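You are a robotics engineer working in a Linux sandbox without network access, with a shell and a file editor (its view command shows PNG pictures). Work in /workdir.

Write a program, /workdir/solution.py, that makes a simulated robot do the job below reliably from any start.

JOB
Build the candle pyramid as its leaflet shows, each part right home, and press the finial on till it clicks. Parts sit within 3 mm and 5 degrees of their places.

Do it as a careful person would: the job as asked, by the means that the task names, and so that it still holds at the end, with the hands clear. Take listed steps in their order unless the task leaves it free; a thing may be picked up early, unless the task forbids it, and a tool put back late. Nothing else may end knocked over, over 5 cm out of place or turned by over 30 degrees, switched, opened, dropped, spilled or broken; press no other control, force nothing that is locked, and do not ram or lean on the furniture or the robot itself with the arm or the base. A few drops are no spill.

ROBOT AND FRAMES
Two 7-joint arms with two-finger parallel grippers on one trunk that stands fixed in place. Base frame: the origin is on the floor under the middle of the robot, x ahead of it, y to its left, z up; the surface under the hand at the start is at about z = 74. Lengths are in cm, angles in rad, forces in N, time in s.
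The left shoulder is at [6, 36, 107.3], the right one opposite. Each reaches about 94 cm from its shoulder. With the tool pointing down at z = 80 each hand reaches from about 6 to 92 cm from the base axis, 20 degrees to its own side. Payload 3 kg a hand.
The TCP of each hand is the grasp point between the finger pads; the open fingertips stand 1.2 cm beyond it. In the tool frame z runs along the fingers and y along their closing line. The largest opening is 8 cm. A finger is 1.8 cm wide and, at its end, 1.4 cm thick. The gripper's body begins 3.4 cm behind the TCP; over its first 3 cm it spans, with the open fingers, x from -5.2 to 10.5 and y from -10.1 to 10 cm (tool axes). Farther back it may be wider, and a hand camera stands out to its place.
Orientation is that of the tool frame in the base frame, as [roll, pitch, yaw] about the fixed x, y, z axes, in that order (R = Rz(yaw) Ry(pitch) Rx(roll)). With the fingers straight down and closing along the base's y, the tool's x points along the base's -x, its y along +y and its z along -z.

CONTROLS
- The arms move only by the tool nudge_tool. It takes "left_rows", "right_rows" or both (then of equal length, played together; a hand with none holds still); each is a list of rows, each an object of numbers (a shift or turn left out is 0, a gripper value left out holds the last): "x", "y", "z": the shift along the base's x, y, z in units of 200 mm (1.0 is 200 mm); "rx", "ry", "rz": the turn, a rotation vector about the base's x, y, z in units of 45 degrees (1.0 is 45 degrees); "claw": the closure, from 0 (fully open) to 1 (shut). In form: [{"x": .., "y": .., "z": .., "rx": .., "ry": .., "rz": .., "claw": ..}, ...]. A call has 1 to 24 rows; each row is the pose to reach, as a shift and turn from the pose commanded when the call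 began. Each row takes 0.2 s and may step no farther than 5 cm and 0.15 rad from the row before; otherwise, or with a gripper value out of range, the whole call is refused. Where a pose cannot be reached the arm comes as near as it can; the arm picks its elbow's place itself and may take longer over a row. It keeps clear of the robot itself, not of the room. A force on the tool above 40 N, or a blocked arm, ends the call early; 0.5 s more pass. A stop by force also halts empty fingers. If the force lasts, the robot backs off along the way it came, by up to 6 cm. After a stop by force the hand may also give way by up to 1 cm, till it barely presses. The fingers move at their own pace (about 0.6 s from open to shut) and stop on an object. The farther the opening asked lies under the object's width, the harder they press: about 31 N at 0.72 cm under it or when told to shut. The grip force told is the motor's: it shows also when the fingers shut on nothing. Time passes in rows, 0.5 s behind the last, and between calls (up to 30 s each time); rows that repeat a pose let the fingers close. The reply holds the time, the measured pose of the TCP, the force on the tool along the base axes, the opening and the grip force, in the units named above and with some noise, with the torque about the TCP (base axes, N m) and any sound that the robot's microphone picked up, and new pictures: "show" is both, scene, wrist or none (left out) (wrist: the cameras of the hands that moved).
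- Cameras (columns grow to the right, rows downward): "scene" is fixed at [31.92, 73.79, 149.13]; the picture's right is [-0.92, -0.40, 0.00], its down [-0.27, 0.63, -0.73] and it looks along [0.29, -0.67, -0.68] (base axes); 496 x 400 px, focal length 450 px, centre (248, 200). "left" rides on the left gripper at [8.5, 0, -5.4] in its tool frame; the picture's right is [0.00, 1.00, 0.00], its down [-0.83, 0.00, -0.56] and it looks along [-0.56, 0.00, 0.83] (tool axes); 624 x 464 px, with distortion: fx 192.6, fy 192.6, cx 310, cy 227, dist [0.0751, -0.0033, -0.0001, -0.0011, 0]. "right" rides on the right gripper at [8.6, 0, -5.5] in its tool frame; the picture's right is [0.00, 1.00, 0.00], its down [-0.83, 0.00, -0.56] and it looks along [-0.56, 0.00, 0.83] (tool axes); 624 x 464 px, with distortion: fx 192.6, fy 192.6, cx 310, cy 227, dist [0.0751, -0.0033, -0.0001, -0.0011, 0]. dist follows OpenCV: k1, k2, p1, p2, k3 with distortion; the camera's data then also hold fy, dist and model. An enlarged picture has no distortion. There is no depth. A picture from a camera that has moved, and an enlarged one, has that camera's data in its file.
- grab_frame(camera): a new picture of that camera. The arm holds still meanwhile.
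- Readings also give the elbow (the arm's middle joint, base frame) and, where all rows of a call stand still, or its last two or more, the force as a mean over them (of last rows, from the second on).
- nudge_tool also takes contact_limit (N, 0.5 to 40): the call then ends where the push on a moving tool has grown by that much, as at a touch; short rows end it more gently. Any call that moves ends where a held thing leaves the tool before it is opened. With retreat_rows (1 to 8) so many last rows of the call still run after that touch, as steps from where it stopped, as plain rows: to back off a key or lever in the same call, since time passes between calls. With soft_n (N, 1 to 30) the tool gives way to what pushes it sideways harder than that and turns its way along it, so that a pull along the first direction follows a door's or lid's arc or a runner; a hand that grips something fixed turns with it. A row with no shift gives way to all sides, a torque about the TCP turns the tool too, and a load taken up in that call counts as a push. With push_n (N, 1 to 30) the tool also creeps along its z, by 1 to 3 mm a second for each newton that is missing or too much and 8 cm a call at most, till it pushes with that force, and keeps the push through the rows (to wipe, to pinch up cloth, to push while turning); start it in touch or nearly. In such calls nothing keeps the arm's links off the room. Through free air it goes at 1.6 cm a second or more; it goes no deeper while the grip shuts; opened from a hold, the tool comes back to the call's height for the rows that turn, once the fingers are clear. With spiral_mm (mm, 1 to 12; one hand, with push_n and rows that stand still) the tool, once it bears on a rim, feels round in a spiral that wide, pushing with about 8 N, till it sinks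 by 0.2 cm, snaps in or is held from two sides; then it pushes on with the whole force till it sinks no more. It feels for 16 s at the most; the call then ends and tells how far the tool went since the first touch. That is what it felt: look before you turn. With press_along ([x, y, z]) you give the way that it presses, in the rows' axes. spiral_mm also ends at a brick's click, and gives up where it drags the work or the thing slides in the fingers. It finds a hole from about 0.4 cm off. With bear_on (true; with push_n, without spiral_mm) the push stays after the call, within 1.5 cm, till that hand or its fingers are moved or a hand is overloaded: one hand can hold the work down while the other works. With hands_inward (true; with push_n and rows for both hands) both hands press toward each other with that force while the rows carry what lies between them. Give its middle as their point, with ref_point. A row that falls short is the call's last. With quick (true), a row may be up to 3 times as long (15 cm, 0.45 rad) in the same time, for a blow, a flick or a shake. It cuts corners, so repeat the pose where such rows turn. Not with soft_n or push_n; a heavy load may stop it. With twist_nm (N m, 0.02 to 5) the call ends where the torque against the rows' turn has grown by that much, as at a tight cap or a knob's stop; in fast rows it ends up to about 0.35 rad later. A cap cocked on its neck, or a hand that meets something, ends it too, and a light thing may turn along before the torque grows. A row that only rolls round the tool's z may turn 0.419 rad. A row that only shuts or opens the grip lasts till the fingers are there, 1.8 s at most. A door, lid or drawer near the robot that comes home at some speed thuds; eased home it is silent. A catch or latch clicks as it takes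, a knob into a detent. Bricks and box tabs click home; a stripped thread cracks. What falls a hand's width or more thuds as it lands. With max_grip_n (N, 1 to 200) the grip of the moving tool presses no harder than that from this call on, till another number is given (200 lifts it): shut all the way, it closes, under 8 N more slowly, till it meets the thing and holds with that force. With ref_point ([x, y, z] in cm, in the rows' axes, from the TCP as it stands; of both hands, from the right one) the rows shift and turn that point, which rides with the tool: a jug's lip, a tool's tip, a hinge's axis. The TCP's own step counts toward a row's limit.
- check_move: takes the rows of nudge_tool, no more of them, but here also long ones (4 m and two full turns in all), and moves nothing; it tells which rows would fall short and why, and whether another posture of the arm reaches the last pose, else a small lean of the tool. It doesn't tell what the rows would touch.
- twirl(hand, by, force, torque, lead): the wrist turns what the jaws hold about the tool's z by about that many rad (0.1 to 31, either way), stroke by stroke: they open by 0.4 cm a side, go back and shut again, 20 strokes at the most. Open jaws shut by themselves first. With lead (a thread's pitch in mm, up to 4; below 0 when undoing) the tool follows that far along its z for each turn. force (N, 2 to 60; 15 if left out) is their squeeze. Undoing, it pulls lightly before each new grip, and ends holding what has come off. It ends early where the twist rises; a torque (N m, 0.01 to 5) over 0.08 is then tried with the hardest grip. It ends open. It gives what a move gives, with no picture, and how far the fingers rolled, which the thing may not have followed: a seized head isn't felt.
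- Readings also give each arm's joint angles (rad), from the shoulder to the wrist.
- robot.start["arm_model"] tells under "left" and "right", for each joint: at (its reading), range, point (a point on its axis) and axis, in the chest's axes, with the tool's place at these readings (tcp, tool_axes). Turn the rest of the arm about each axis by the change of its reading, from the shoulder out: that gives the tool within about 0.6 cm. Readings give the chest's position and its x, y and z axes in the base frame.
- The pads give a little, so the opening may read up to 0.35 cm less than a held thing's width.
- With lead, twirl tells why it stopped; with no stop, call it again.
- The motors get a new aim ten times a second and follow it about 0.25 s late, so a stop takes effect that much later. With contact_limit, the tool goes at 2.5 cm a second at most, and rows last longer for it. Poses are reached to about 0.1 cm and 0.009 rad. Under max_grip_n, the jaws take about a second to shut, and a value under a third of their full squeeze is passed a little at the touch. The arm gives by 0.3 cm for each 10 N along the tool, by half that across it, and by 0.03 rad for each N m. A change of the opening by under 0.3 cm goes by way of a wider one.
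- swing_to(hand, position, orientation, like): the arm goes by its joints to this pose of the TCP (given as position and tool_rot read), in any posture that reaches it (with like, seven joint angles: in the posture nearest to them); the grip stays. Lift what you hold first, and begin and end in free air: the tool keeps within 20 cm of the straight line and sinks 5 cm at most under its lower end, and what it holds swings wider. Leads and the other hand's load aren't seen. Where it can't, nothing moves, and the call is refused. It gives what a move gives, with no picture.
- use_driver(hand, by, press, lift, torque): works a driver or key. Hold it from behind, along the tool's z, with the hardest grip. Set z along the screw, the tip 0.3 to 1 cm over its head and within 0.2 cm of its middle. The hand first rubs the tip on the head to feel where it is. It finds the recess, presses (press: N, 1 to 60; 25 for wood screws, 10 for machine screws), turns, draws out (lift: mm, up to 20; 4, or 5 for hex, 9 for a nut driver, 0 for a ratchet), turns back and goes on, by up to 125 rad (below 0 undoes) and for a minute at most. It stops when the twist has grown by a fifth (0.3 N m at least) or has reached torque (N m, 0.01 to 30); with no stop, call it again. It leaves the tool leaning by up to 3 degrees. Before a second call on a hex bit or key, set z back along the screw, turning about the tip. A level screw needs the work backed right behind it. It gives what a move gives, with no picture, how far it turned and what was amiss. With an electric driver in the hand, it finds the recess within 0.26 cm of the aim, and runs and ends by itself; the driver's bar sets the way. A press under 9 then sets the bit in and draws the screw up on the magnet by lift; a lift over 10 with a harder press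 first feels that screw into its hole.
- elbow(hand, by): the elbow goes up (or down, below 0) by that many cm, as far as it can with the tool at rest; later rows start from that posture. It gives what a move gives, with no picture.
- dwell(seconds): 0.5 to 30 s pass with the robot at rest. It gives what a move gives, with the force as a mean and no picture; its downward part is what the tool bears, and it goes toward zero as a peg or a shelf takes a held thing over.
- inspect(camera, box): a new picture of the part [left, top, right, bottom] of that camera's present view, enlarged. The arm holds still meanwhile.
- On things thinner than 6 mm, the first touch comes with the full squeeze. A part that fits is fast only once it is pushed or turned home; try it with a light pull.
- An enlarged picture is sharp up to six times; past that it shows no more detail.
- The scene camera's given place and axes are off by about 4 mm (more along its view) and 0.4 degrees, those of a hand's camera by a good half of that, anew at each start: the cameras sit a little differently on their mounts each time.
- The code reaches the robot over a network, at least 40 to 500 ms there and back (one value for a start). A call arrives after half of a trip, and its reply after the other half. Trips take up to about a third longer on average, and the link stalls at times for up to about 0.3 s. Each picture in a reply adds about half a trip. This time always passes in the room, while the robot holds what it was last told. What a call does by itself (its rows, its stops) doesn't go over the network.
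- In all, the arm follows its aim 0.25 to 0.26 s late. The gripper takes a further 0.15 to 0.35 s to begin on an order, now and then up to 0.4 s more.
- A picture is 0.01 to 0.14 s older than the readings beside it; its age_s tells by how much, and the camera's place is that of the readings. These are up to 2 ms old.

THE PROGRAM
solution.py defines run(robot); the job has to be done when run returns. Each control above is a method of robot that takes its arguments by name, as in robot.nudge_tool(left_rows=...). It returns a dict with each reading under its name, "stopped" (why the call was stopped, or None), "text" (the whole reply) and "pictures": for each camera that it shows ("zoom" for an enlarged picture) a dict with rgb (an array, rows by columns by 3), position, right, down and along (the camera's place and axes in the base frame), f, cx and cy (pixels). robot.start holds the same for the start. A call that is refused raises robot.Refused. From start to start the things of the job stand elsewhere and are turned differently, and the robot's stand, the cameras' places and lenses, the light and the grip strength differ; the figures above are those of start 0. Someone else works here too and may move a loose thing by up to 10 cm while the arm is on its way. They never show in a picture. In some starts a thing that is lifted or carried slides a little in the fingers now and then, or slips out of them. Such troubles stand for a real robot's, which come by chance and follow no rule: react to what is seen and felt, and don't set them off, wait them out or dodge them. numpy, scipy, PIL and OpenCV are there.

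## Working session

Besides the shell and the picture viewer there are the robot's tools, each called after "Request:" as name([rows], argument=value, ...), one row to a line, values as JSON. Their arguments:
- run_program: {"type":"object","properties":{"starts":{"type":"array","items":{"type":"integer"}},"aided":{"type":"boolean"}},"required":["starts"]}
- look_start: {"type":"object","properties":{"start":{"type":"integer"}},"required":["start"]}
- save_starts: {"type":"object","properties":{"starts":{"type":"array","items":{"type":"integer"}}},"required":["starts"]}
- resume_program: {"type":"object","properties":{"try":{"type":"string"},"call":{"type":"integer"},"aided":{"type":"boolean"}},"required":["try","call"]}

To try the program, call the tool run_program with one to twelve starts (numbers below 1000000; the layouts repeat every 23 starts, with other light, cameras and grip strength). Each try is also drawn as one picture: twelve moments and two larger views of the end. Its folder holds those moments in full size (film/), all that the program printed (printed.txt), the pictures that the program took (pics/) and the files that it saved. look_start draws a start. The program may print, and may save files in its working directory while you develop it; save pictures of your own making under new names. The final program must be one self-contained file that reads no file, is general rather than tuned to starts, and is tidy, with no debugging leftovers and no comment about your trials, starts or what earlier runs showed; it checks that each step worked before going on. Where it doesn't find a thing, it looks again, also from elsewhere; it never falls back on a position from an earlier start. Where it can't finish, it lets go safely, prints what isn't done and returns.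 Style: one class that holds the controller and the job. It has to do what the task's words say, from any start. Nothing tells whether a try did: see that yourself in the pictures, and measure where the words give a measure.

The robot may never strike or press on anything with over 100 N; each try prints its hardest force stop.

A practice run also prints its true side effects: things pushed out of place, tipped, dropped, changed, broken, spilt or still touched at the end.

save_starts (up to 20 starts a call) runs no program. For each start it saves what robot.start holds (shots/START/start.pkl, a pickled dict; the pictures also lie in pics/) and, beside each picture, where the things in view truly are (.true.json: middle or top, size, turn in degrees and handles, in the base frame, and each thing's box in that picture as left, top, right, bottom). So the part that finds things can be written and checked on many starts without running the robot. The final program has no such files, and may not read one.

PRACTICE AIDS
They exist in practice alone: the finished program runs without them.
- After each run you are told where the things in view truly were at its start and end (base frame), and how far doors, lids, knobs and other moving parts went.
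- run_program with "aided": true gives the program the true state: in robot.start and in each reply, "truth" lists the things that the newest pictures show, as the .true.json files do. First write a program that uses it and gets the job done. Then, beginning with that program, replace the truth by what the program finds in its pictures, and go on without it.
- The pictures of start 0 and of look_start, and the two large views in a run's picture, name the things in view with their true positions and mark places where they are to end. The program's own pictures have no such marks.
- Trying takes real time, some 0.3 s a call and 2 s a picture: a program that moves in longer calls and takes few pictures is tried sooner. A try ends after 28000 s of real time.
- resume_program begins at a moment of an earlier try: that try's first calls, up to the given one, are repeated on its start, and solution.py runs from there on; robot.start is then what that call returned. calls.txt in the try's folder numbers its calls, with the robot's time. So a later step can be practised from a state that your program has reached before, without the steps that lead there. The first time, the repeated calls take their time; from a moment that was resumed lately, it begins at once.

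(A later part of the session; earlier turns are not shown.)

Request:
run_program(starts=[94,98,99,102,103,104,110,112,113,114])

```text
start 94: the program ran to its end; ended at 1151 s after 722 calls; force stops 0; side effects: none; picture: runs/025_start94/film.png
truly, at the start (base frame, cm): pyramid base middle [64.7, 9.3, 76.6], turned -169.0 degrees; turntable middle [93.3, 25.7, 82.5], turned 149.0 degrees; wooden fir tree middle [45.1, 31.9, 77.0], turned 121.0 degrees; wooden toadstool middle [64.5, 38.1, 77.2], turned 115.0 degrees; wooden acorn middle [69.8, 40.0, 77.5], turned -37.0 degrees; candle middle [76.0, 46.0, 78.1], turned -90.0 degrees; candle middle [76.0, 40.5, 78.1], turned -90.0 degrees; candle middle [76.0, 35.0, 78.1], turned -90.0 degrees; candle middle [76.0, 29.5, 78.1], turned -90.0 degrees; turned pillar middle [63.5, 29.5, 81.9], turned -90.0 degrees; turned pillar middle [69.5, 29.5, 81.9], turned -90.0 degrees; bridge bar middle [72.9, -32.9, 75.3], turned 143.0 degrees; vane hub middle [54.7, -36.4, 74.9], turned 50.0 degrees; vane middle [51.0, -12.5, 76.7], turned -90.0 degrees; vane middle [56.2, -12.5, 76.7], turned -90.0 degrees; vane middle [61.4, -12.5, 76.7], turned -90.0 degrees
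truly, at the end (base frame, cm): pyramid base middle [64.6, 9.3, 76.6], turned -170.0 degrees; turntable middle [64.6, 9.4, 84.9], turned -49.0 degrees; wooden fir tree middle [61.6, 6.7, 80.2], turned -169.0 degrees; wooden toadstool middle [68.4, 8.1, 79.5], turned 7.0 degrees; wooden acorn middle [63.8, 13.3, 79.8], turned -125.0 degrees; candle middle [58.0, 14.9, 79.6], turned -169.0 degrees; candle middle [71.2, 3.9, 79.6], turned -114.0 degrees; candle middle [68.8, 16.8, 79.6], turned 70.0 degrees; candle middle [60.4, 1.8, 79.6], turned 160.0 degrees; turned pillar middle [72.3, 10.7, 81.7], turned 8.0 degrees; turned pillar middle [56.9, 7.9, 81.7], turned -169.0 degrees; bridge bar middle [64.7, 9.4, 87.9], turned 10.0 degrees; vane hub middle [64.6, 9.3, 91.4], turned -96.0 degrees; vane middle [58.9, 13.4, 92.3], turned 144.0 degrees; vane middle [70.4, 5.3, 92.3], turned -36.0 degrees; vane middle [71.0, 12.2, 92.3], turned 24.0 degrees
Setback: the right arm fell short of its aim
The pyramid is built.
t 1152 cpu 170

start 98: the program ran to its end; ended at 1556 s after 789 calls; force stops 1, the hardest at 40 N; side effects: none; picture: runs/025_start98/film.png
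truly, at the start (base frame, cm): pyramid base middle [62.8, 15.5, 76.6], turned -178.0 degrees; turntable middle [70.5, 47.5, 83.4], turned -90.0 degrees; wooden fir tree middle [72.2, 60.6, 77.0], turned -120.0 degrees; wooden toadstool middle [91.3, 54.7, 76.3], turned 97.0 degrees; wooden acorn middle [57.4, 41.5, 77.5], turned 132.0 degrees; candle middle [81.0, 51.0, 78.1], turned -90.0 degrees; candle middle [81.0, 45.5, 78.1], turned -90.0 degrees; candle middle [81.0, 40.0, 78.1], turned -90.0 degrees; candle middle [81.0, 34.5, 78.1], turned -90.0 degrees; turned pillar middle [68.5, 34.5, 81.9], turned -90.0 degrees; turned pillar middle [74.5, 34.5, 81.9], turned -90.0 degrees; bridge bar middle [78.6, -24.9, 75.6], turned 48.0 degrees; vane hub middle [54.6, -25.5, 75.7], turned 111.0 degrees; vane middle [56.0, -7.5, 76.7], turned -90.0 degrees; vane middle [63.1, -11.5, 75.6], turned 66.0 degrees; vane middle [91.3, 17.9, 74.7], turned -22.0 degrees
truly, at the end (base frame, cm): pyramid base middle [62.8, 15.5, 76.6], turned -179.0 degrees; turntable middle [62.8, 15.5, 84.9], turned -118.0 degrees; wooden fir tree middle [66.2, 17.6, 80.2], turned -17.0 degrees; wooden toadstool middle [59.3, 17.4, 79.5], turned -28.0 degrees; wooden acorn middle [62.9, 11.5, 79.8], turned 29.0 degrees; candle middle [68.5, 9.0, 79.6], turned -147.0 degrees; candle middle [57.1, 22.0, 79.6], turned 154.0 degrees; candle middle [57.5, 8.8, 79.6], turned -118.0 degrees; candle middle [68.2, 22.2, 79.6], turned 52.0 degrees; turned pillar middle [55.0, 15.3, 81.7], turned -69.0 degrees; turned pillar middle [70.6, 15.5, 81.7], turned -118.0 degrees; bridge bar middle [62.8, 15.4, 87.9], turned 180.0 degrees; vane hub middle [71.1, 23.5, 76.8], turned -111.0 degrees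; vane middle [60.2, 43.7, 75.6], turned -93.0 degrees; vane middle [67.9, 29.8, 77.1], turned 127.0 degrees; vane middle [91.3, 17.9, 74.7], turned -22.0 degrees
Setback: the hub is not where it was expected
Setback: no grip brings the hub home
Setback: no grip brings the hub home
CUT stuck
t 1556 cpu 457

start 99: the program ran to its end; ended at 1478 s after 795 calls; force stops 0; side effects: none; picture: runs/025_start99/film.png
truly, at the start (base frame, cm): pyramid base middle [76.2, 1.7, 76.6], turned -87.0 degrees; turntable middle [69.9, 31.7, 83.4], turned -157.0 degrees; wooden fir tree middle [62.9, 46.3, 77.0], turned 55.0 degrees; wooden toadstool middle [59.1, 11.7, 75.3], turned 15.0 degrees; wooden acorn middle [60.0, 2.8, 76.6], turned 79.0 degrees; candle middle [86.0, 36.0, 78.1], turned -90.0 degrees; candle middle [86.0, 30.5, 78.1], turned -90.0 degrees; candle middle [86.0, 25.0, 78.1], turned -90.0 degrees; candle middle [86.0, 19.5, 78.1], turned -90.0 degrees; turned pillar middle [73.5, 19.5, 81.9], turned -90.0 degrees; turned pillar middle [79.5, 19.5, 81.9], turned -90.0 degrees; bridge bar middle [60.1, -40.6, 75.6], turned -91.0 degrees; vane hub middle [81.3, -48.7, 74.9], turned -42.0 degrees; vane middle [61.0, -22.5, 76.7], turned -90.0 degrees; vane middle [66.2, -22.5, 76.7], turned -90.0 degrees; vane middle [71.4, -22.5, 76.7], turned -90.0 degrees
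truly, at the end (base frame, cm): pyramid base middle [76.2, 1.7, 76.6], turned -87.0 degrees; turntable middle [76.2, 1.7, 84.9], turned -133.0 degrees; wooden fir tree middle [73.2, 4.4, 80.2], turned -89.0 degrees; wooden toadstool middle [75.3, -2.3, 79.5], turned -103.0 degrees; wooden acorn middle [80.0, 2.9, 79.8], turned 173.0 degrees; candle middle [83.0, -3.5, 79.6], turned -87.0 degrees; candle middle [82.4, 7.6, 79.6], turned 139.0 degrees; candle middle [69.3, 6.8, 79.6], turned -146.0 degrees; candle middle [70.0, -4.3, 79.6], turned -68.0 degrees; turned pillar middle [75.7, 9.5, 81.7], turned -117.0 degrees; turned pillar middle [76.6, -6.1, 81.7], turned -8.0 degrees; bridge bar middle [76.2, 1.7, 87.9], turned -86.0 degrees; vane hub middle [76.2, 1.7, 91.4], turned 16.0 degrees; vane middle [78.0, 8.5, 92.3], turned 75.0 degrees; vane middle [83.0, 3.6, 92.3], turned 16.0 degrees; vane middle [74.5, -5.1, 92.3], turned -104.0 degrees
Setback: the finial slipped out of the fingers
The pyramid is built.
t 1478 cpu 296

start 102: the program ran to its end; ended at 1342 s after 757 calls; force stops 0; side effects: none; picture: runs/025_start102/film.png
truly, at the start (base frame, cm): pyramid base middle [66.0, 10.0, 76.6], turned -90.0 degrees; turntable middle [64.3, 43.6, 83.4], turned -2.0 degrees; wooden fir tree middle [49.4, 45.2, 77.9], turned -42.0 degrees; wooden toadstool middle [87.9, 37.1, 76.3], turned 75.0 degrees; wooden acorn middle [58.4, 33.0, 77.5], turned -150.0 degrees; candle middle [76.0, 46.0, 78.1], turned -90.0 degrees; candle middle [76.0, 40.5, 78.1], turned -90.0 degrees; candle middle [76.0, 35.0, 78.1], turned -90.0 degrees; candle middle [76.0, 29.5, 78.1], turned -90.0 degrees; turned pillar middle [63.5, 29.5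, 81.9], turned -90.0 degrees; turned pillar middle [69.5, 29.5, 81.9], turned -90.0 degrees; bridge bar middle [69.5, -25.0, 75.6], turned 0.0 degrees; vane hub middle [51.3, -36.2, 74.9], turned 88.0 degrees; vane middle [66.3, -34.9, 74.7], turned -148.0 degrees; vane middle [45.3, 1.6, 74.5], turned -149.0 degrees; vane middle [61.4, -12.5, 76.7], turned -90.0 degrees
truly, at the end (base frame, cm): pyramid base middle [66.0, 10.0, 76.6], turned -90.0 degrees; turntable middle [66.0, 10.1, 84.9], turned 17.0 degrees; wooden fir tree middle [67.2, 6.3, 80.2], turned -151.0 degrees; wooden toadstool middle [68.7, 13.0, 79.5], turned -35.0 degrees; wooden acorn middle [62.1, 10.9, 79.8], turned -64.0 degrees; candle middle [59.4, 15.6, 79.6], turned 169.0 degrees; candle middle [59.4, 4.5, 79.6], turned -28.0 degrees; candle middle [72.6, 4.4, 79.6], turned -61.0 degrees; candle middle [72.6, 15.6, 79.6], turned -68.0 degrees; turned pillar middle [66.0, 2.2, 81.7], turned 31.0 degrees; turned pillar middle [66.0, 17.8, 81.7], turned -73.0 degrees; bridge bar middle [66.0, 10.1, 87.9], turned -90.0 degrees; vane hub middle [66.0, 10.1, 91.4], turned 61.0 degrees; vane middle [69.4, 16.2, 92.3], turned 61.0 degrees; vane middle [73.0, 10.1, 92.3], turned 1.0 degrees; vane middle [62.4, 16.1, 92.3], turned 121.0 degrees
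The pyramid is built.
t 1342 cpu 322

start 103: the program ran to its end; ended at 2126 s after 1156 calls; force stops 1, the hardest at 40 N; side effects: none; picture: runs/025_start103/film.png
truly, at the start (base frame, cm): pyramid base middle [65.6, -3.4, 76.6], turned -89.0 degrees; turntable middle [60.2, 27.8, 83.4], turned -74.0 degrees; wooden fir tree middle [49.5, 3.3, 75.0], turned 173.0 degrees; wooden toadstool middle [51.7, 14.5, 77.2], turned -169.0 degrees; wooden acorn middle [59.0, 39.9, 76.6], turned -73.0 degrees; candle middle [76.0, 31.0, 78.1], turned -90.0 degrees; candle middle [76.0, 25.5, 78.1], turned -90.0 degrees; candle middle [76.0, 20.0, 78.1], turned -90.0 degrees; candle middle [76.0, 14.5, 78.1], turned -90.0 degrees; turned pillar middle [63.5, 14.5, 81.9], turned -90.0 degrees; turned pillar middle [69.5, 14.5, 81.9], turned -90.0 degrees; bridge bar middle [45.4, -31.8, 74.7], turned 92.0 degrees; vane hub middle [55.3, -54.2, 74.9], turned 121.0 degrees; vane middle [49.2, -7.9, 74.7], turned -104.0 degrees; vane middle [56.2, -27.5, 76.7], turned -90.0 degrees; vane middle [61.4, -27.5, 76.7], turned -90.0 degrees
truly, at the end (base frame, cm): pyramid base middle [66.9, -1.4, 76.6], turned -89.0 degrees; turntable middle [66.9, -1.4, 84.9], turned -17.0 degrees; wooden fir tree middle [64.1, 1.5, 80.2], turned -116.0 degrees; wooden toadstool middle [65.7, -5.2, 79.5], turned -102.0 degrees; wooden acorn middle [70.8, -0.5, 79.8], turned 76.0 degrees; candle middle [73.5, -6.9, 79.6], turned 32.0 degrees; candle middle [60.3, -7.0, 79.6], turned -30.0 degrees; candle middle [60.2, 4.0, 79.6], turned -90.0 degrees; candle middle [73.4, 4.2, 79.6], turned -89.0 degrees; turned pillar middle [66.8, 6.4, 81.7], turned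 -104.0 degrees; turned pillar middle [67.0, -9.2, 81.7], turned 152.0 degrees; bridge bar middle [66.9, -1.4, 87.9], turned 91.0 degrees; vane hub middle [66.9, -1.4, 91.4], turned -112.0 degrees; vane middle [59.9, -2.5, 92.5], turned -172.0 degrees; vane middle [64.3, -8.0, 92.2], turned -112.0 degrees; vane middle [73.8, -0.4, 92.2], turned 8.0 degrees
Setback: the left arm was stopped on its way
Setback: the vane would not go in
Setback: the hub is not where it was expected
Setback: the vane would not go in
Setback: the hub is not where it was expected
CUT stuck
t 2125 cpu 507

start 104: the program ran to its end; ended at 1303 s after 729 calls; force stops 0; side effects: none; picture: runs/025_start104/film.png
truly, at the start (base frame, cm): pyramid base middle [72.8, 13.0, 76.6], turned 180.0 degrees; turntable middle [75.5, 47.5, 83.4], turned -90.0 degrees; wooden fir tree middle [56.8, 39.9, 77.0], turned -118.0 degrees; wooden toadstool middle [92.8, 37.5, 76.3], turned -156.0 degrees; wooden acorn middle [64.3, 51.4, 77.5], turned 97.0 degrees; candle middle [86.0, 51.0, 78.1], turned -90.0 degrees; candle middle [86.0, 45.5, 78.1], turned -90.0 degrees; candle middle [86.0, 40.0, 78.1], turned -90.0 degrees; candle middle [86.0, 34.5, 78.1], turned -90.0 degrees; turned pillar middle [73.5, 34.5, 81.9], turned -90.0 degrees; turned pillar middle [79.5, 34.5, 81.9], turned -90.0 degrees; bridge bar middle [77.4, -25.6, 75.5], turned -110.0 degrees; vane hub middle [66.8, -33.3, 74.9], turned -38.0 degrees; vane middle [61.5, -7.3, 76.7], turned -90.0 degrees; vane middle [66.7, -7.3, 76.7], turned -90.0 degrees; vane middle [71.9, -7.3, 76.7], turned -90.0 degrees
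truly, at the end (base frame, cm): pyramid base middle [71.8, 13.1, 76.6], turned 179.0 degrees; turntable middle [71.8, 13.1, 84.9], turned -75.0 degrees; wooden fir tree middle [72.9, 16.9, 80.2], turned -56.0 degrees; wooden toadstool middle [68.0, 12.1, 79.5], turned -108.0 degrees; wooden acorn middle [74.7, 10.3, 79.8], turned 71.0 degrees; candle middle [77.2, 6.4, 79.6], turned -64.0 degrees; candle middle [66.2, 6.6, 79.6], turned -2.0 degrees; candle middle [66.4, 19.8, 79.6], turned 164.0 degrees; candle middle [77.5, 19.6, 79.6], turned 72.0 degrees; turned pillar middle [64.0, 13.3, 81.7], turned -134.0 degrees; turned pillar middle [79.6, 13.0, 81.7], turned -121.0 degrees; bridge bar middle [71.8, 13.1, 87.9], turned -1.0 degrees; vane hub middle [71.8, 13.1, 91.4], turned 163.0 degrees; vane middle [76.9, 17.9, 92.3], turned 43.0 degrees; vane middle [65.1, 15.1, 92.3], turned 163.0 degrees; vane middle [66.7, 8.3, 92.3], turned -137.0 degrees
Setback: the vane slipped out of the fingers
The pyramid is built.
t 1303 cpu 280

start 110: the program ran to its end; ended at 1154 s after 648 calls; force stops 0; side effects: none; picture: runs/025_start110/film.png
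truly, at the start (base frame, cm): pyramid base middle [65.2, 9.3, 76.6], turned -89.0 degrees; turntable middle [91.5, 40.4, 82.5], turned 71.0 degrees; wooden fir tree middle [50.2, 56.4, 75.0], turned 126.0 degrees; wooden toadstool middle [57.5, 54.0, 76.3], turned 124.0 degrees; wooden acorn middle [54.0, 48.3, 77.5], turned -176.0 degrees; candle middle [76.0, 46.0, 78.1], turned -90.0 degrees; candle middle [76.0, 40.5, 78.1], turned -90.0 degrees; candle middle [76.0, 35.0, 78.1], turned -90.0 degrees; candle middle [76.0, 29.5, 78.1], turned -90.0 degrees; turned pillar middle [63.5, 29.5, 81.9], turned -90.0 degrees; turned pillar middle [69.5, 29.5, 81.9], turned -90.0 degrees; bridge bar middle [70.4, -29.0, 75.6], turned 111.0 degrees; vane hub middle [51.6, -39.3, 74.9], turned -33.0 degrees; vane middle [50.0, -12.4, 76.7], turned -90.0 degrees; vane middle [55.2, -12.4, 76.7], turned -90.0 degrees; vane middle [48.4, 4.0, 74.7], turned 79.0 degrees
truly, at the end (base frame, cm): pyramid base middle [65.2, 9.3, 76.6], turned -89.0 degrees; turntable middle [65.2, 9.3, 84.9], turned -119.0 degrees; wooden fir tree middle [68.7, 11.4, 80.2], turned 76.0 degrees; wooden toadstool middle [61.7, 11.3, 79.5], turned -31.0 degrees; wooden acorn middle [65.3, 5.3, 79.8], turned 176.0 degrees; candle middle [58.5, 14.6, 79.6], turned 166.0 degrees; candle middle [71.7, 15.0, 79.6], turned -179.0 degrees; candle middle [58.8, 3.6, 79.6], turned 60.0 degrees; candle middle [71.9, 4.0, 79.6], turned -44.0 degrees; turned pillar middle [65.4, 1.5, 81.7], turned 76.0 degrees; turned pillar middle [65.0, 17.1, 81.7], turned -29.0 degrees; bridge bar middle [65.2, 9.3, 87.9], turned 92.0 degrees; vane hub middle [65.2, 9.3, 91.4], turned -103.0 degrees; vane middle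 [66.8, 16.2, 92.3], turned 77.0 degrees; vane middle [70.3, 4.5, 92.3], turned -43.0 degrees; vane middle [60.1, 14.2, 92.3], turned 137.0 degrees
The pyramid is built.
t 1154 cpu 292

start 112: the program ran to its end; ended at 1261 s after 665 calls; force stops 0; side effects: none; picture: runs/025_start112/film.png
truly, at the start (base frame, cm): pyramid base middle [67.1, 3.7, 76.6], turned -84.0 degrees; turntable middle [86.8, 25.1, 82.5], turned 97.0 degrees; wooden fir tree middle [65.1, 37.1, 77.9], turned 44.0 degrees; wooden toadstool middle [72.2, 36.5, 77.2], turned 71.0 degrees; wooden acorn middle [58.1, 35.2, 77.5], turned -22.0 degrees; candle middle [76.0, 41.0, 78.1], turned -90.0 degrees; candle middle [76.0, 35.5, 78.1], turned -90.0 degrees; candle middle [76.0, 30.0, 78.1], turned -90.0 degrees; candle middle [76.0, 24.5, 78.1], turned -90.0 degrees; turned pillar middle [63.5, 24.5, 81.9], turned -90.0 degrees; turned pillar middle [69.5, 24.5, 81.9], turned -90.0 degrees; bridge bar middle [62.6, -40.3, 75.3], turned -125.0 degrees; vane hub middle [50.0, 9.5, 74.9], turned 70.0 degrees; vane middle [47.0, -21.4, 75.1], turned 54.0 degrees; vane middle [54.8, -17.6, 76.7], turned -93.0 degrees; vane middle [60.0, -17.9, 76.7], turned -93.0 degrees
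truly, at the end (base frame, cm): pyramid base middle [67.1, 3.6, 76.6], turned -85.0 degrees; turntable middle [67.2, 3.7, 84.9], turned -84.0 degrees; wooden fir tree middle [63.2, 3.3, 80.2], turned 104.0 degrees; wooden toadstool middle [69.5, 0.5, 79.5], turned 49.0 degrees; wooden acorn middle [68.8, 7.3, 79.8], turned -84.0 degrees; candle middle [60.1, 8.5, 79.6], turned 21.0 degrees; candle middle [61.1, -2.5, 79.6], turned -101.0 degrees; candle middle [74.2, -1.2, 79.6], turned 20.0 degrees; candle middle [73.2, 9.8, 79.6], turned -53.0 degrees; turned pillar middle [67.9, -4.1, 81.7], turned -41.0 degrees; turned pillar middle [66.4, 11.4, 81.7], turned -28.0 degrees; bridge bar middle [67.2, 3.7, 87.9], turned -85.0 degrees; vane hub middle [67.2, 3.7, 91.4], turned 125.0 degrees; vane middle [63.2, 9.5, 92.3], turned 125.0 degrees; vane middle [64.2, -2.6, 92.3], turned -115.0 degrees; vane middle [74.2, 4.3, 92.3], turned 5.0 degrees
The pyramid is built.
t 1261 cpu 200

start 113: the program ran to its end; ended at 1722 s after 798 calls; force stops 0; side effects: none; picture: runs/025_start113/film.png
truly, at the start (base frame, cm): pyramid base middle [65.0, 10.6, 76.6], turned -91.0 degrees; turntable middle [85.8, 26.0, 82.9], turned 7.0 degrees; wooden fir tree middle [66.8, 41.2, 77.9], turned -131.0 degrees; wooden toadstool middle [49.3, 22.6, 76.3], turned 83.0 degrees; wooden acorn middle [57.3, 48.6, 77.5], turned -95.0 degrees; candle middle [76.0, 46.0, 78.1], turned -90.0 degrees; candle middle [76.0, 40.5, 78.1], turned -90.0 degrees; candle middle [76.0, 35.0, 78.1], turned -90.0 degrees; candle middle [76.0, 29.5, 78.1], turned -90.0 degrees; turned pillar middle [63.5, 29.5, 81.9], turned -90.0 degrees; turned pillar middle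 [69.5, 29.5, 81.9], turned -90.0 degrees; bridge bar middle [67.5, -33.8, 75.3], turned -69.0 degrees; vane hub middle [50.1, -36.4, 74.9], turned -109.0 degrees; vane middle [51.0, -20.2, 75.6], turned -82.0 degrees; vane middle [46.1, 10.5, 74.7], turned -98.0 degrees; vane middle [61.4, -12.5, 76.7], turned -90.0 degrees
truly, at the end (base frame, cm): pyramid base middle [65.0, 10.6, 76.6], turned -91.0 degrees; turntable middle [65.0, 10.6, 84.9], turned -90.0 degrees; wooden fir tree middle [67.1, 7.1, 80.2], turned 33.0 degrees; wooden toadstool middle [67.0, 14.1, 79.5], turned -67.0 degrees; wooden acorn middle [61.0, 10.6, 79.8], turned 63.0 degrees; candle middle [58.5, 16.2, 79.6], turned -151.0 degrees; candle middle [58.4, 5.2, 79.6], turned 14.0 degrees; candle middle [71.5, 4.9, 79.6], turned -178.0 degrees; candle middle [71.8, 15.9, 79.6], turned -83.0 degrees; turned pillar middle [64.9, 2.7, 81.7], turned 164.0 degrees; turned pillar middle [65.2, 18.4, 81.7], turned -38.0 degrees; bridge bar middle [65.1, 10.5, 87.9], turned 89.0 degrees; vane hub middle [65.0, 10.6, 91.4], turned 107.0 degrees; vane middle [67.2, 3.9, 92.3], turned -73.0 degrees; vane middle [69.8, 15.8, 92.3], turned 47.0 degrees; vane middle [71.9, 9.1, 92.3], turned -13.0 degrees
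Setback: the left arm was stopped on its way
Setback: the turntable slipped out of the fingers
Setback: the bridge bar slipped out of the fingers
The pyramid is built.
t 1721 cpu 314

start 114: the program ran to its end; ended at 1380 s after 818 calls; force stops 0; side effects: none; picture: runs/025_start114/film.png
truly, at the start (base frame, cm): pyramid base middle [66.7, 5.2, 76.6], turned -88.0 degrees; turntable middle [64.0, 36.4, 83.4], turned -179.0 degrees; wooden fir tree middle [50.7, 24.7, 77.9], turned 44.0 degrees; wooden toadstool middle [86.0, 44.8, 76.3], turned 33.0 degrees; wooden acorn middle [54.5, 46.4, 76.6], turned 84.0 degrees; candle middle [75.5, 40.1, 78.1], turned -88.0 degrees; candle middle [75.7, 34.6, 78.1], turned -88.0 degrees; candle middle [76.0, 29.1, 78.1], turned -88.0 degrees; candle middle [76.2, 23.6, 78.1], turned -88.0 degrees; turned pillar middle [63.7, 23.1, 81.9], turned -88.0 degrees; turned pillar middle [69.7, 23.3, 81.9], turned -88.0 degrees; bridge bar middle [69.5, -30.0, 75.6], turned 0.0 degrees; vane hub middle [48.1, -34.5, 75.8], turned 124.0 degrees; vane middle [47.5, 0.8, 74.7], turned 102.0 degrees; vane middle [56.2, -17.5, 76.7], turned -90.0 degrees; vane middle [61.4, -17.5, 76.7], turned -90.0 degrees
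truly, at the end (base frame, cm): pyramid base middle [66.7, 5.2, 76.6], turned -88.0 degrees; turntable middle [66.7, 5.2, 84.9], turned -44.0 degrees; wooden fir tree middle [64.0, 2.4, 80.2], turned 123.0 degrees; wooden toadstool middle [70.7, 4.3, 79.5], turned -169.0 degrees; wooden acorn middle [65.6, 9.0, 79.8], turned 113.0 degrees; candle middle [59.9, 10.5, 79.6], turned 137.0 degrees; candle middle [60.3, -0.5, 79.6], turned -26.0 degrees; candle middle [73.1, 11.0, 79.6], turned -12.0 degrees; candle middle [73.6, -0.1, 79.6], turned 40.0 degrees; turned pillar middle [66.5, 13.1, 81.7], turned 137.0 degrees; turned pillar middle [67.0, -2.6, 81.7], turned -30.0 degrees; bridge bar middle [66.8, 5.2, 87.9], turned 92.0 degrees; vane hub middle [66.8, 5.2, 91.4], turned 78.0 degrees; vane middle [60.1, 3.0, 92.3], turned -162.0 degrees; vane middle [72.0, 0.5, 92.3], turned -42.0 degrees; vane middle [65.3, -1.6, 92.3], turned -102.0 degrees
The pyramid is built.
t 1380 cpu 214
```

```bash
cd /workdir; cat dev/ev.sh dev/lg.sh; dev/ev.sh 025_98 | cut -c1-170 | tail -50
```

```text
#!/bin/bash
# ev.sh RUN_START [from to]: main events only
d=/workdir/runs/${1%_*}_start${1#*_}; awk -v a=${2:-0} -v b=${3:-99999} '$1>=a && $1<=b' $d/log.txt | grep -E 'TURN|REVIEW|CLINGS|SECURE|FETCH|SEAT|LAY_DOWN|TROUBLE|SURVEY|NOTE|FAILED|heard|stock|SETBACK' | sed -E 's/ grip \(.*goal/ goal/; s/ cpu [0-9]+//; s/ c[0-9]+ / /; s/cmd.*heard/heard/; s/\[.*\] d .*\] / /; s/RuntimeError//' | cut -c1-130
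#!/bin/bash
# lg.sh RUN_START from_t to_t : log without survey listings
d=$(ls -d /workdir/runs/${1%_*}_start${1#*_}); awk -v a=$2 -v b=$3 '$1>=a && $1<=b' $d/log.txt | grep -v '^ *[0-9.]* c[0-9]*      [a-z]' | cut -c1-${4:-210}
 870.3   NOTE bridge bar 0 off [0.11 0.03 0.12] 0.5 deg
 870.3 FETCH hub right cost 0.5 seat 0  goal (62.82 15.44 90.60 | -0.5 -0.2 -148.3)
 888.4 SEAT hub right cost 0.0 seat 0  goal (62.82 15.44 90.60 | -0.4 -0.3 -163.3)
 926.1   NOTE hub 0 off [0.02 0.05 0.04] 0.4 deg
 926.1 FETCH vane left cost 5.8 seat 5  goal (61.35 16.85 92.50 | 0.3 -0.2 136.5)
 953.5 SEAT vane left cost 1.2 seat 5  goal (61.35 16.85 92.50 | 0.3 -0.2 136.5)
 979.1   NOTE vane 5 off [0. 0. 0.] 0.0 deg
 979.1 FETCH vane left cost 1.8 seat 2  goal (64.24 14.11 92.49 | -0.2 -1.7 -42.6)
 994.8 SEAT vane left cost 1.2 seat 3  goal (64.68 16.06 92.45 | -1.6 -0.7 17.4)
1017.3   NOTE vane 3 off [0. 0. 0.] 0.0 deg
1017.3 FETCH vane right cost 1.8 seat 1  goal (62.31 13.59 92.48 | 0.3 -2.1 -104.1)
1033.1 SEAT vane right cost 1.2 seat 1  goal (62.31 13.59 92.48 | 0.3 -2.1 -104.1)
1060.9   NOTE vane 1 off [0. 0. 0.] 0.0 deg
1060.9 FETCH vane right cost 2.1 seat 0  goal (60.89 14.84 92.44 | 0.6 -0.3 -164.1)
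1076.5 SEAT vane right cost 1.2 seat 0  goal (60.89 14.84 92.44 | 0.6 -0.3 -164.1)
1102.9   NOTE vane 0 off [0. 0. 0.] 0.0 deg
1102.9 FETCH vane left cost 5.5 seat 2  goal (64.18 13.97 92.47 | 0.7 -0.6 -44.2)
1121.2 SEAT vane left cost 4.0 seat 2  goal (64.18 13.97 92.47 | 0.7 -0.6 -44.2)
1153.8   NOTE vane 2 off [0. 0. 0.] 0.0 deg
1153.8 FETCH vane left cost 13.4 seat None aside goal (59.03 48.54 76.09 | -16.0 8.0 -45.0)
1181.9 LAY_DOWN vane left cost 11.8 seat None aside goal (59.03 48.54 76.09 | -16.0 8.0 -45.0)
1204.1 FETCH vane left cost 4.3 seat 3  goal (64.69 15.94 92.50 | 0.9 -1.4 15.2)
1218.1 LAY_DOWN vane left cost 10.3 seat None  goal (58.81 43.61 76.19 | -37.0 8.0 0.0)
1233.9   CLINGS vane
1240.8 FETCH vane left cost 4.5 seat 3  goal (64.69 15.94 92.50 | 0.9 -1.4 15.2)
1255.4 SEAT vane left cost 2.0 seat 4  goal (63.27 17.35 92.51 | -0.7 -1.5 75.2)
1269.5   fit#216 hub seated FAILED ['0.00/0.13'] [0.18 0.08] sh 1.5 d [-0. -0.  0.] [-1.5 -1.7 80. ] (62.79 15.46 90.66 | 1.2 1.1 
1269.5 TROUBLE ('the hub is not where it was expected')
1269.5 SETBACK ('the hub is not where it was expected')
1269.5 LAY_DOWN vane left cost 13.0 seat None aside goal (60.05 48.71 76.10 | -16.0 8.0 -90.0)
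1290.1   CLINGS vane
1293.5   CLINGS vane
1297.0   CLINGS vane
1303.5 SURVEY
1351.1 REVIEW
1351.1   fit#234 hub seated FAILED ['0.00/0.11'] [0.09 0.13 0.2  0.05 0.02] sh 2.5 d [0. 0. 0.] [   3.     2.7 -119.9] (62.85 15.3
1351.1   fit#236 vane loose FAILED ['0.03/0.18', '0.12/0.15', '0.11/0.15', '0.06/0.20', '0.05/0.21'] [0.11 0.22 0.13 0.19 0.19] sh
1351.1   fit#237 vane loose FAILED ['0.03/0.14', '0.14/0.21', '0.12/0.14', '0.06/0.17'] [0.05 0.24 0.03 0.12 0.33] sh 3.5 d [0. 0.
1351.1   fit#238 vane loose FAILED ['0.02/0.10', '0.06/0.24', '0.12/0.22', '0.10/0.24', '0.06/0.17'] [0.18 0.14 0.01 0.04 0.14] sh
1351.1   fit#239 vane loose FAILED ['0.02/0.14', '0.15/0.16', '0.16/0.19', '0.05/0.18', '0.04/0.16'] [0.08 0.07 0.26 0.1  0.11] sh
1351.1 stock#242 missing ['vane']
1388.5 SETBACK ('no grip brings the hub home')
1388.5 SURVEY
1452.7 REVIEW
1452.7 stock#262 missing ['vane']
1471.5 SETBACK ('no grip brings the hub home')
1481.5 SURVEY
1538.0 REVIEW
1538.0 stock#282 missing ['vane']
1555.7 SETBACK ('no grip brings the hub home')
```

View /workdir/runs/025_start98/film.png

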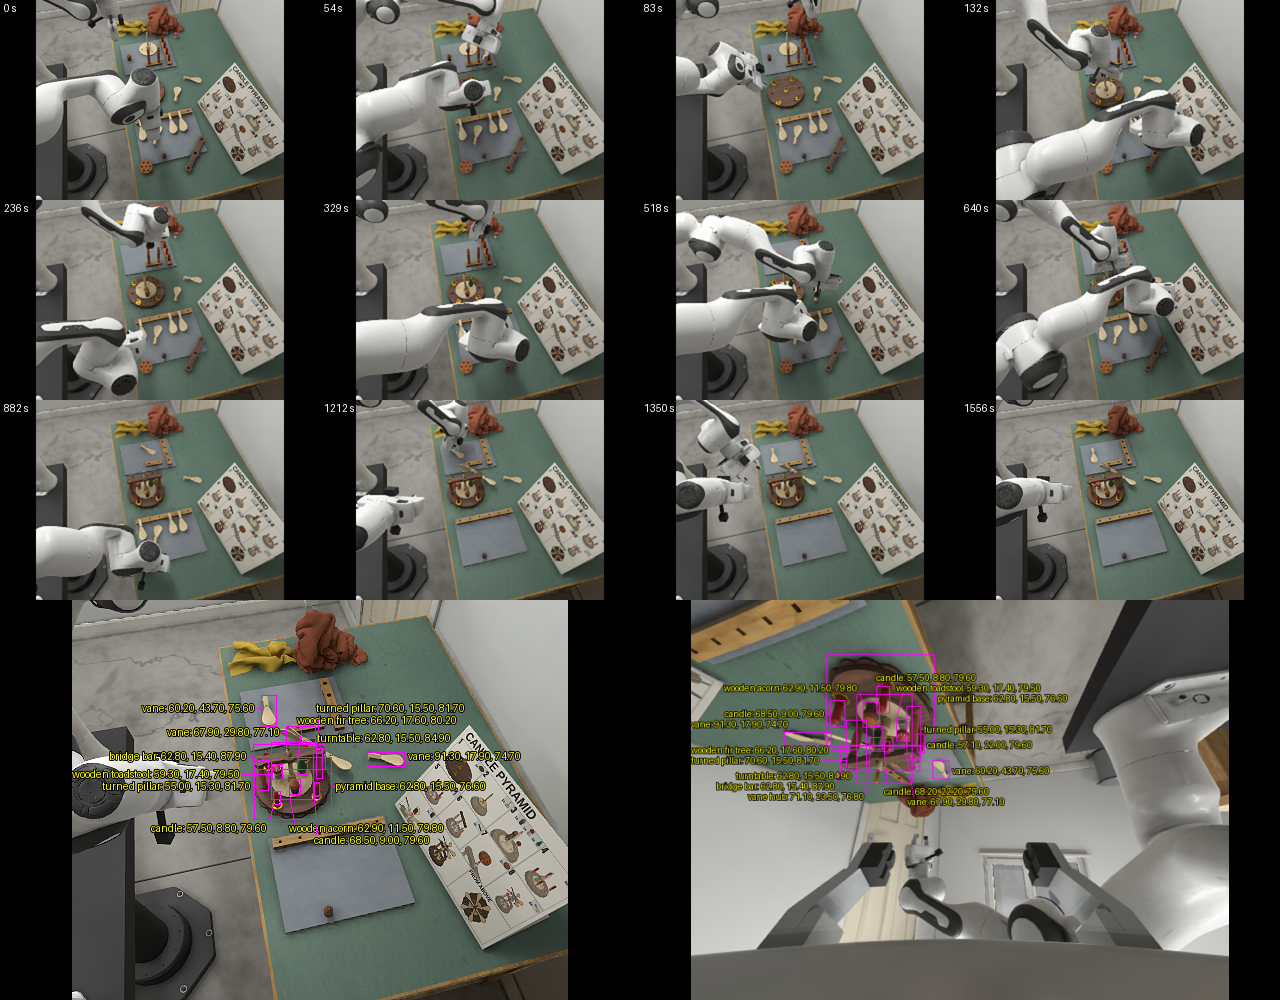

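```bash
cd /workdir; dev/lg.sh 025_98 1150 1185 200 | head -50; dev/ev.sh 025_98 0 700 | cut -c1-130 | head -50
```

```text
1150.6 c609    cmd l 2 {} (65.77 12.44 93.48 | 179.1 1.3 136.5) F [-0.1, -0.9, -0.8] w 2.31 0.0
1153.8 c613   spin hub -2.0
1153.8 c613   fit#200 hub seated OK ['0.48/0.56'] [0.77 0.46] sh 0.9 d [-0.    0.02  0.02] [ 0.7  0.2 -1.4] (62.79 15.46 90.66 | -0.9 1.4 -164.8)
1153.8 c613   fit#201 vane loose OK ['0.73/0.75'] [0.74 0.76] sh 2.1 d [ 0.05 -0.02  0.03] [2.8 2.9 1.2] (64.23 13.99 92.48 | 1.7 4.2 -43.6)
1153.8 c613   NOTE vane 2 off [0. 0. 0.] 0.0 deg
1153.8 c613 FETCH vane left cost 13.4 seat None aside grip (2.10 0.00 1.32 | 180.0 0.0 180.0) skew 0.00 asp | 0.0 0.0 0.0) goal (59.03 48.54 76.09 | -16.0 8.0 -45.0) cpu 342
1170.8 c615    straighten left 3.2 [ 0.6  0.4 -0.3  1.8  0.2  1.1  0.5] [ 0.6  0.4 -0.3  1.8  0.2  1.1  0.5]
1170.8 c615    travel left (66.78 16.52 100.79 | -179.9 -2.4 -164.1) [ 0.6  0.4 -0.3  1.8  0.2  1.1  0.5] planned [0.3 0.3 0.  1.8 0.  1.1 0.6]
1170.8 c616   fit#202 vane seated OK ['0.70/0.73'] [0.73] sh 1.0 d [-0.02  0.02  0.01] [0.9 0.2 0.6] (64.71 15.96 92.58 | 1.1 2.3 16.2)
1174.3 c619   fit#203 vane seated OK ['0.69/0.73'] [0.73] sh 0.9 d [-0.09  0.01  0.02] [ 0.5  0.1 -0.1] (64.62 15.98 92.60 | 1.6 2.3 16.2)
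1180.0 c622    cmd l 2 {} (66.68 16.55 93.85 | 179.8 -1.7 -164.1) F [0.5, -0.5, 0.2] w 1.12 24.9
1181.9 c624   fit#204 vane held OK ['0.53/0.63', '0.47/0.55', '0.18/0.30', '0.20/0.30'] [0.63] sh 0.7 d [-0.01  0.02  0.05] [ 0.1  0.8 -0. ] (64.61 16.05 96.11 | 0.3 2.9 15.9)
1181.9 c624 LAY_DOWN vane left cost 11.8 seat None aside grip (2.07 -0.01 1.31 | -179.6 0.7 180.0) skew 0.00 asp | 0.0 0.0 0.0) goal (59.03 48.54 76.09 | -16.0 8.0 -45.0) cpu 348
   0.0 SURVEY
  21.1 stock#0 missing []
  63.1 REVIEW
  63.1 stock#24 missing []
  82.7 FETCH turntable left cost 0.0 seat 0  goal (62.81 15.47 76.48 | 0.0 0.0 -103.5)
 104.0 SEAT turntable left cost 0.0 seat 0  goal (62.81 15.47 76.48 | -0.0 -0.1 31.5)
 138.4   NOTE turntable 0 off [0.02 0.02 0.  ] 0.2 deg
 138.4 FETCH acorn left cost 2.8 seat 0  goal (62.89 11.52 77.23 | -0.0 0.0 136.7)
 167.9 SEAT acorn left cost 2.1 seat 0  goal (62.89 11.52 77.23 | -0.0 0.0 136.7)
 199.8   NOTE acorn 0 off [ 0.04  0.04 -0.03] 0.5 deg
 199.8 FETCH fir tree left cost 9.0 seat 0  goal (66.14 17.51 77.28 | 0.2 -0.1 -178.3)
 256.7 SEAT fir tree left cost 1.2 seat 0  goal (66.14 17.51 77.28 | 0.2 -0.1 -178.3)
 293.3   NOTE fir tree 0 off [0.01 0.03 0.04] 0.1 deg
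 293.3 FETCH candle left cost 6.3 seat None aside goal (60.00 36.25 74.94 | 0.0 0.0 -150.0)
 346.4 LAY_DOWN candle left cost 6.4 seat None aside goal (60.00 36.25 74.94 | 0.0 0.0 30.0)
 361.9 FETCH pillar left cost 15.4 seat None aside goal (67.34 40.16 75.82 | -45.0 -90.0 0.0)
 401.8 LAY_DOWN pillar left cost 12.3 seat None aside goal (67.34 40.16 75.82 | -45.0 -90.0 0.0)
 418.1 FETCH toadstool left cost 14.6 seat 0  goal (59.24 17.31 77.29 | 0.1 0.1 106.7)
 465.1 SEAT toadstool left cost 1.7 seat 0  goal (59.24 17.31 77.29 | 0.1 0.1 106.7)
 499.0   NOTE toadstool 0 off [ 0.06  0.01 -0.01] 0.7 deg
 499.0 FETCH vane left cost 21.8 seat None aside goal (66.53 49.79 76.08 | -16.0 8.0 -45.0)
 529.2 LAY_DOWN vane left cost 10.3 seat None aside goal (66.41 49.65 76.18 | -37.0 8.0 -45.0)
 537.8 LAY_DOWN vane left cost 14.2 seat None aside goal (66.53 49.79 76.08 | -16.0 8.0 -45.0)
 551.3 FETCH candle left cost 0.2 seat 2  goal (68.48 9.08 76.47 | -0.0 -0.0 1.6)
 567.8 SEAT candle left cost 0.0 seat 2  goal (68.48 9.08 76.47 | -0.0 -0.0 1.6)
 590.8   NOTE candle 2 off [ 0.   -0.01  0.03] 0.4 deg
 590.8 FETCH candle left cost 0.9 seat 0  goal (57.40 8.77 76.50 | 0.0 -0.0 -88.4)
 609.8 SEAT candle left cost 0.0 seat 3  goal (68.10 22.25 76.50 | -0.0 0.0 91.6)
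 643.1   NOTE candle 3 off [-0.04  0.13  0.01] 1.4 deg
 643.1 FETCH candle left cost 0.0 seat 0  goal (57.42 8.73 76.47 | 0.0 0.0 46.6)
 659.8 SEAT candle left cost 0.0 seat 0  goal (57.42 8.73 76.47 | 0.0 0.0 46.6)
 685.8   NOTE candle 0 off [ 0.06  0.03 -0.01] 0.3 deg
 685.8 FETCH candle left cost 0.1 seat 1  goal (57.07 21.94 76.48 | 0.0 -0.1 -43.6)
```

```bash
cd /workdir; dev/ev.sh 025_103 | cut -c1-130 | grep -v NOTE | head -130
```

```text
   0.0 SURVEY
  18.9 stock#0 missing []
  56.8 REVIEW
  56.8 stock#24 missing []
  69.3 FETCH vane right cost 26.8 seat None aside goal (67.73 -42.44 75.52 | -84.0 -6.0 90.0)
 103.6 LAY_DOWN vane right cost 11.1 seat None aside goal (67.06 -33.84 76.10 | -52.0 8.0 -135.0)
 131.9 FETCH turntable left cost 0.0 seat 0  goal (65.69 -3.42 76.28 | -0.0 -0.2 166.1)
 142.4 FETCH turntable left cost 0.0 seat 0  goal (65.69 -3.42 76.28 | -0.0 -0.2 166.1)
 162.4 SEAT turntable left cost 0.0 seat 0  goal (65.69 -3.42 76.28 | 0.1 -0.2 136.1)
 193.1 FETCH toadstool right cost 3.1 seat 0  goal (64.71 -7.25 77.09 | 0.0 0.0 75.9)
 219.3 SEAT toadstool right cost 1.8 seat 0  goal (64.71 -7.25 77.09 | 0.0 0.0 75.9)
 253.1 FETCH acorn left cost 6.0 seat 0  goal (69.55 -2.36 77.08 | 0.1 0.1 60.7)
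 288.1 SEAT acorn left cost 4.0 seat 0  goal (69.55 -2.36 77.08 | 0.1 0.1 60.7)
 327.9 FETCH fir tree left cost 23.8 seat None  goal (55.00 18.38 76.57 | -180.0 77.0 -90.0)
 375.3 LAY_DOWN fir tree left cost 21.7 seat None  goal (55.00 18.38 76.57 | -180.0 77.0 -90.0)
 397.7 FETCH fir tree left cost 18.8 seat None  goal (60.00 28.37 75.06 | -4.6 16.6 -105.7)
 440.1 LAY_DOWN fir tree left cost 13.8 seat None  goal (60.00 28.37 75.06 | -4.6 16.6 -105.7)
 463.3 FETCH fir tree left cost 4.4 seat 0  goal (62.68 -0.69 77.13 | -0.2 0.1 -87.9)
 483.3 SEAT fir tree left cost 4.3 seat 0  goal (62.68 -0.69 77.13 | -0.2 0.1 -87.9)
 510.1 FETCH candle left cost 1.4 seat 2  goal (72.17 2.29 76.32 | -0.0 -0.0 -133.9)
 532.4 SEAT candle left cost 0.0 seat 2  goal (72.17 2.29 76.32 | -0.0 -0.0 -133.9)
 550.9 FETCH candle left cost 0.0 seat 3  goal (58.96 1.92 76.35 | 0.1 -0.0 1.1)
 572.5 SEAT candle left cost 0.0 seat 3  goal (58.96 1.92 76.35 | 0.1 -0.0 1.1)
 590.5 FETCH vane left cost 17.9 seat None aside goal (55.06 27.27 75.53 | -84.0 -6.0 -0.0)
 618.2 LAY_DOWN vane left cost 9.1 seat None aside goal (56.41 29.65 75.99 | -37.0 8.0 -45.0)
 635.7 FETCH candle left cost 0.0 seat 1  goal (59.17 -9.01 76.35 | 0.1 0.1 31.0)
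 651.5 SEAT candle left cost 0.0 seat 1  goal (59.17 -9.01 76.35 | 0.0 0.1 1.0)
 677.4 FETCH candle left cost 0.7 seat 0  goal (72.37 -8.77 76.32 | 0.0 -0.1 -178.9)
 694.1 SEAT candle left cost 0.3 seat 0  goal (72.37 -8.77 76.32 | 0.0 -0.1 -178.9)
 719.7 FETCH pillar left cost 0.0 seat 1  goal (65.55 4.38 74.82 | 0.1 0.0 -134.0)
 740.7 SEAT pillar left cost 0.0 seat 1  goal (65.55 4.38 74.82 | -0.1 -0.0 46.0)
 758.1 FETCH pillar left cost 0.2 seat 0  goal (65.82 -11.18 74.76 | -0.0 -0.0 -133.9)
 773.5 SEAT pillar left cost 0.0 seat 0  goal (65.82 -11.18 74.76 | -0.0 -0.0 -133.9)
 799.3 FETCH bridge bar left cost 5.1 seat 0  goal (65.72 -3.41 87.20 | 0.0 0.0 91.0)
 816.2 SEAT bridge bar left cost 1.2 seat 0  goal (65.72 -3.41 87.20 | 0.0 0.0 91.0)
 844.1 FETCH hub right cost 0.8 seat 0  goal (65.69 -3.48 90.40 | -0.0 0.1 -45.8)
 862.4 SEAT hub right cost 0.0 seat 0  goal (65.69 -3.48 90.40 | 0.0 -0.0 119.2)
 893.5 FETCH vane right cost 2.0 seat 4  goal (67.69 -3.58 92.21 | 0.1 -0.0 -0.1)
 908.0 SEAT vane right cost 0.0 seat 4  goal (67.69 -3.58 92.21 | 0.1 -0.0 -0.1)
 928.2 FETCH vane left cost 4.4 seat 3  goal (66.72 -5.32 92.25 | -1.2 0.3 -59.9)
 943.9 LAY_DOWN vane left cost 10.3 seat None  goal (55.06 27.36 75.99 | -37.0 8.0 0.0)
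 961.7 FETCH vane right cost 2.3 seat 2  goal (64.72 -5.32 92.29 | -0.9 -0.9 -119.9)
 977.0 SEAT vane right cost 0.0 seat 2  goal (64.72 -5.32 92.29 | -0.9 -0.9 -119.9)
1003.6 FETCH vane left cost 4.8 seat 3  goal (66.69 -5.34 92.18 | -0.8 2.0 -61.4)
1018.0 TROUBLE ('the left arm was stopped on its way')
1018.0 SETBACK ('the left arm was stopped on its way')
1020.4 LAY_DOWN vane left cost 11.7 seat None aside goal (56.24 29.95 75.93 | -22.0 8.0 -90.0)
1033.9   CLINGS vane
1036.7   CLINGS vane
1039.4   CLINGS vane
1045.2 SURVEY
1080.8 REVIEW
1080.8 stock#208 missing []
1080.8 FETCH vane left cost 4.3 seat 1  goal (63.69 -3.39 92.11 | -0.0 -0.0 178.3)
1101.9 SEAT vane left cost 1.2 seat 1  goal (63.69 -3.39 92.11 | -0.0 -0.0 178.3)
1124.6 FETCH vane right cost 6.9 seat 5  goal (66.62 -1.70 92.30 | 1.0 -0.8 61.0)
1152.9 SEAT vane right cost 1.2 seat 0  goal (64.62 -1.74 92.31 | -0.2 -1.2 121.0)
1282.4 TROUBLE ('the vane would not go in')
1282.4 SETBACK ('the vane would not go in')
1284.8 LAY_DOWN vane right cost 17.5 seat None aside goal (54.76 15.04 75.88 | 3.0 8.0 90.0)
1303.1 SURVEY
1355.6 REVIEW
1355.6 stock#264 missing []
1355.6 FETCH vane right cost 4.6 seat 5  goal (66.79 -1.74 92.16 | 0.0 0.0 56.6)
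1379.0 LAY_DOWN vane right cost 10.8 seat None  goal (55.05 23.64 76.07 | -33.0 8.0 0.0)
1401.1 FETCH vane left cost 5.5 seat 3  goal (66.59 -5.20 92.16 | -0.0 0.0 -63.4)
1423.3 LAY_DOWN vane left cost 10.3 seat None  goal (56.41 29.65 76.08 | -37.0 8.0 -45.0)
1439.6 FETCH vane left cost 5.5 seat 3  goal (66.59 -5.20 92.16 | -0.0 0.0 -63.4)
1454.5 LAY_DOWN vane left cost 10.3 seat None  goal (56.41 29.65 76.08 | -37.0 8.0 -45.0)
1471.1 FETCH vane left cost 4.5 seat 3  goal (66.59 -5.20 92.16 | -0.0 0.0 -63.4)
1484.9 SEAT vane left cost 1.2 seat 3  goal (66.59 -5.20 92.16 | -0.0 0.0 -63.4)
1509.4 FETCH vane right cost 4.5 seat 0  goal (64.79 -1.64 92.36 | -1.0 -1.1 115.8)
1524.4 LAY_DOWN vane right cost 10.7 seat None  goal (55.05 23.64 76.07 | -33.0 8.0 0.0)
1551.1 FETCH vane left cost 4.9 seat 5  goal (66.79 -1.78 92.37 | 0.5 -1.4 55.8)
1575.1 LAY_DOWN vane left cost 10.4 seat None  goal (55.06 27.36 76.08 | -37.0 8.0 0.0)
1591.7 FETCH vane left cost 5.6 seat 5  goal (66.79 -1.78 92.37 | 0.5 -1.4 55.8)
1605.8 LAY_DOWN vane left cost 10.4 seat None  goal (56.41 29.65 76.08 | -37.0 8.0 -45.0)
1622.5 FETCH vane left cost 5.6 seat 5  goal (66.79 -1.78 92.37 | 0.5 -1.4 55.8)
1637.3 SEAT vane left cost 1.3 seat 5  goal (66.79 -1.78 92.37 | 0.5 -1.4 55.8)
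1661.7 FETCH vane right cost 6.0 seat 0  goal (64.55 -5.14 92.22 | -0.6 1.4 -123.2)
1679.6 SEAT vane right cost 4.0 seat 0  goal (64.55 -5.14 92.22 | -0.6 1.4 -123.2)
1696.5   fit#317 hub seated FAILED ['0.08/0.21'] [0.21 0.19] sh 0.6 d [ 0.  0. -0.] [  0.5   2.5 -96. ] (65.66 -3.42 90.47 | -1.4 
1696.5 TROUBLE ('the hub is not where it was expected')
1696.5 SETBACK ('the hub is not where it was expected')
1696.5 LAY_DOWN vane right cost 15.8 seat None aside goal (60.05 -28.79 76.00 | -16.0 8.0 -90.0)
1714.3   CLINGS vane
1717.1   CLINGS vane
1720.1   CLINGS vane
1726.4 SURVEY
1770.8 REVIEW
1770.8   fit#338 vane seated FAILED ['0.11/0.18'] [0.18 0.27 0.1  0.21 0.14] sh 2.6 d [0. 0. 0.] [-0.  0.  0.] (67.41 0.59 92.24 |
1770.8 stock#343 missing ['vane']
1770.8 FETCH vane right cost 4.4 seat 5  goal (67.38 0.61 92.14 | 0.0 -0.0 78.2)
1798.0 SEAT vane right cost 1.4 seat 5  goal (67.38 0.61 92.14 | 0.0 -0.0 78.2)
1940.2 TROUBLE ('the vane would not go in')
1940.2 SETBACK ('the vane would not go in')
1942.5 LAY_DOWN vane right cost 16.0 seat None aside goal (63.47 21.46 75.94 | -16.0 8.0 135.0)
1963.4   CLINGS vane
1966.4   CLINGS vane
1969.6   CLINGS vane
1975.4 SURVEY
2023.4 REVIEW
2023.4 stock#389 missing ['vane']
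2023.4 FETCH vane left cost 5.3 seat 5  goal (67.60 0.45 92.09 | 0.0 -0.0 71.8)
2048.4 SEAT vane left cost 1.2 seat 0  goal (65.64 0.05 92.10 | 0.0 -0.0 131.8)
2056.3   fit#394 hub seated FAILED ['0.13/0.24'] [0.25 0.23] sh 0.8 d [-0. -0.  0.] [ 0.  0. -0.] (66.97 -1.44 90.29 | 0.0 -0.0 13
2056.3 TROUBLE ('the hub is not where it was expected')
2056.3 SETBACK ('the hub is not where it was expected')
2056.3 LAY_DOWN vane left cost 10.9 seat None aside goal (56.24 29.95 75.97 | -22.0 8.0 -90.0)
2075.7 SURVEY
2125.3 REVIEW
2125.3 stock#419 missing ['vane']
2125.3 SETBACK SystemError('time')
```

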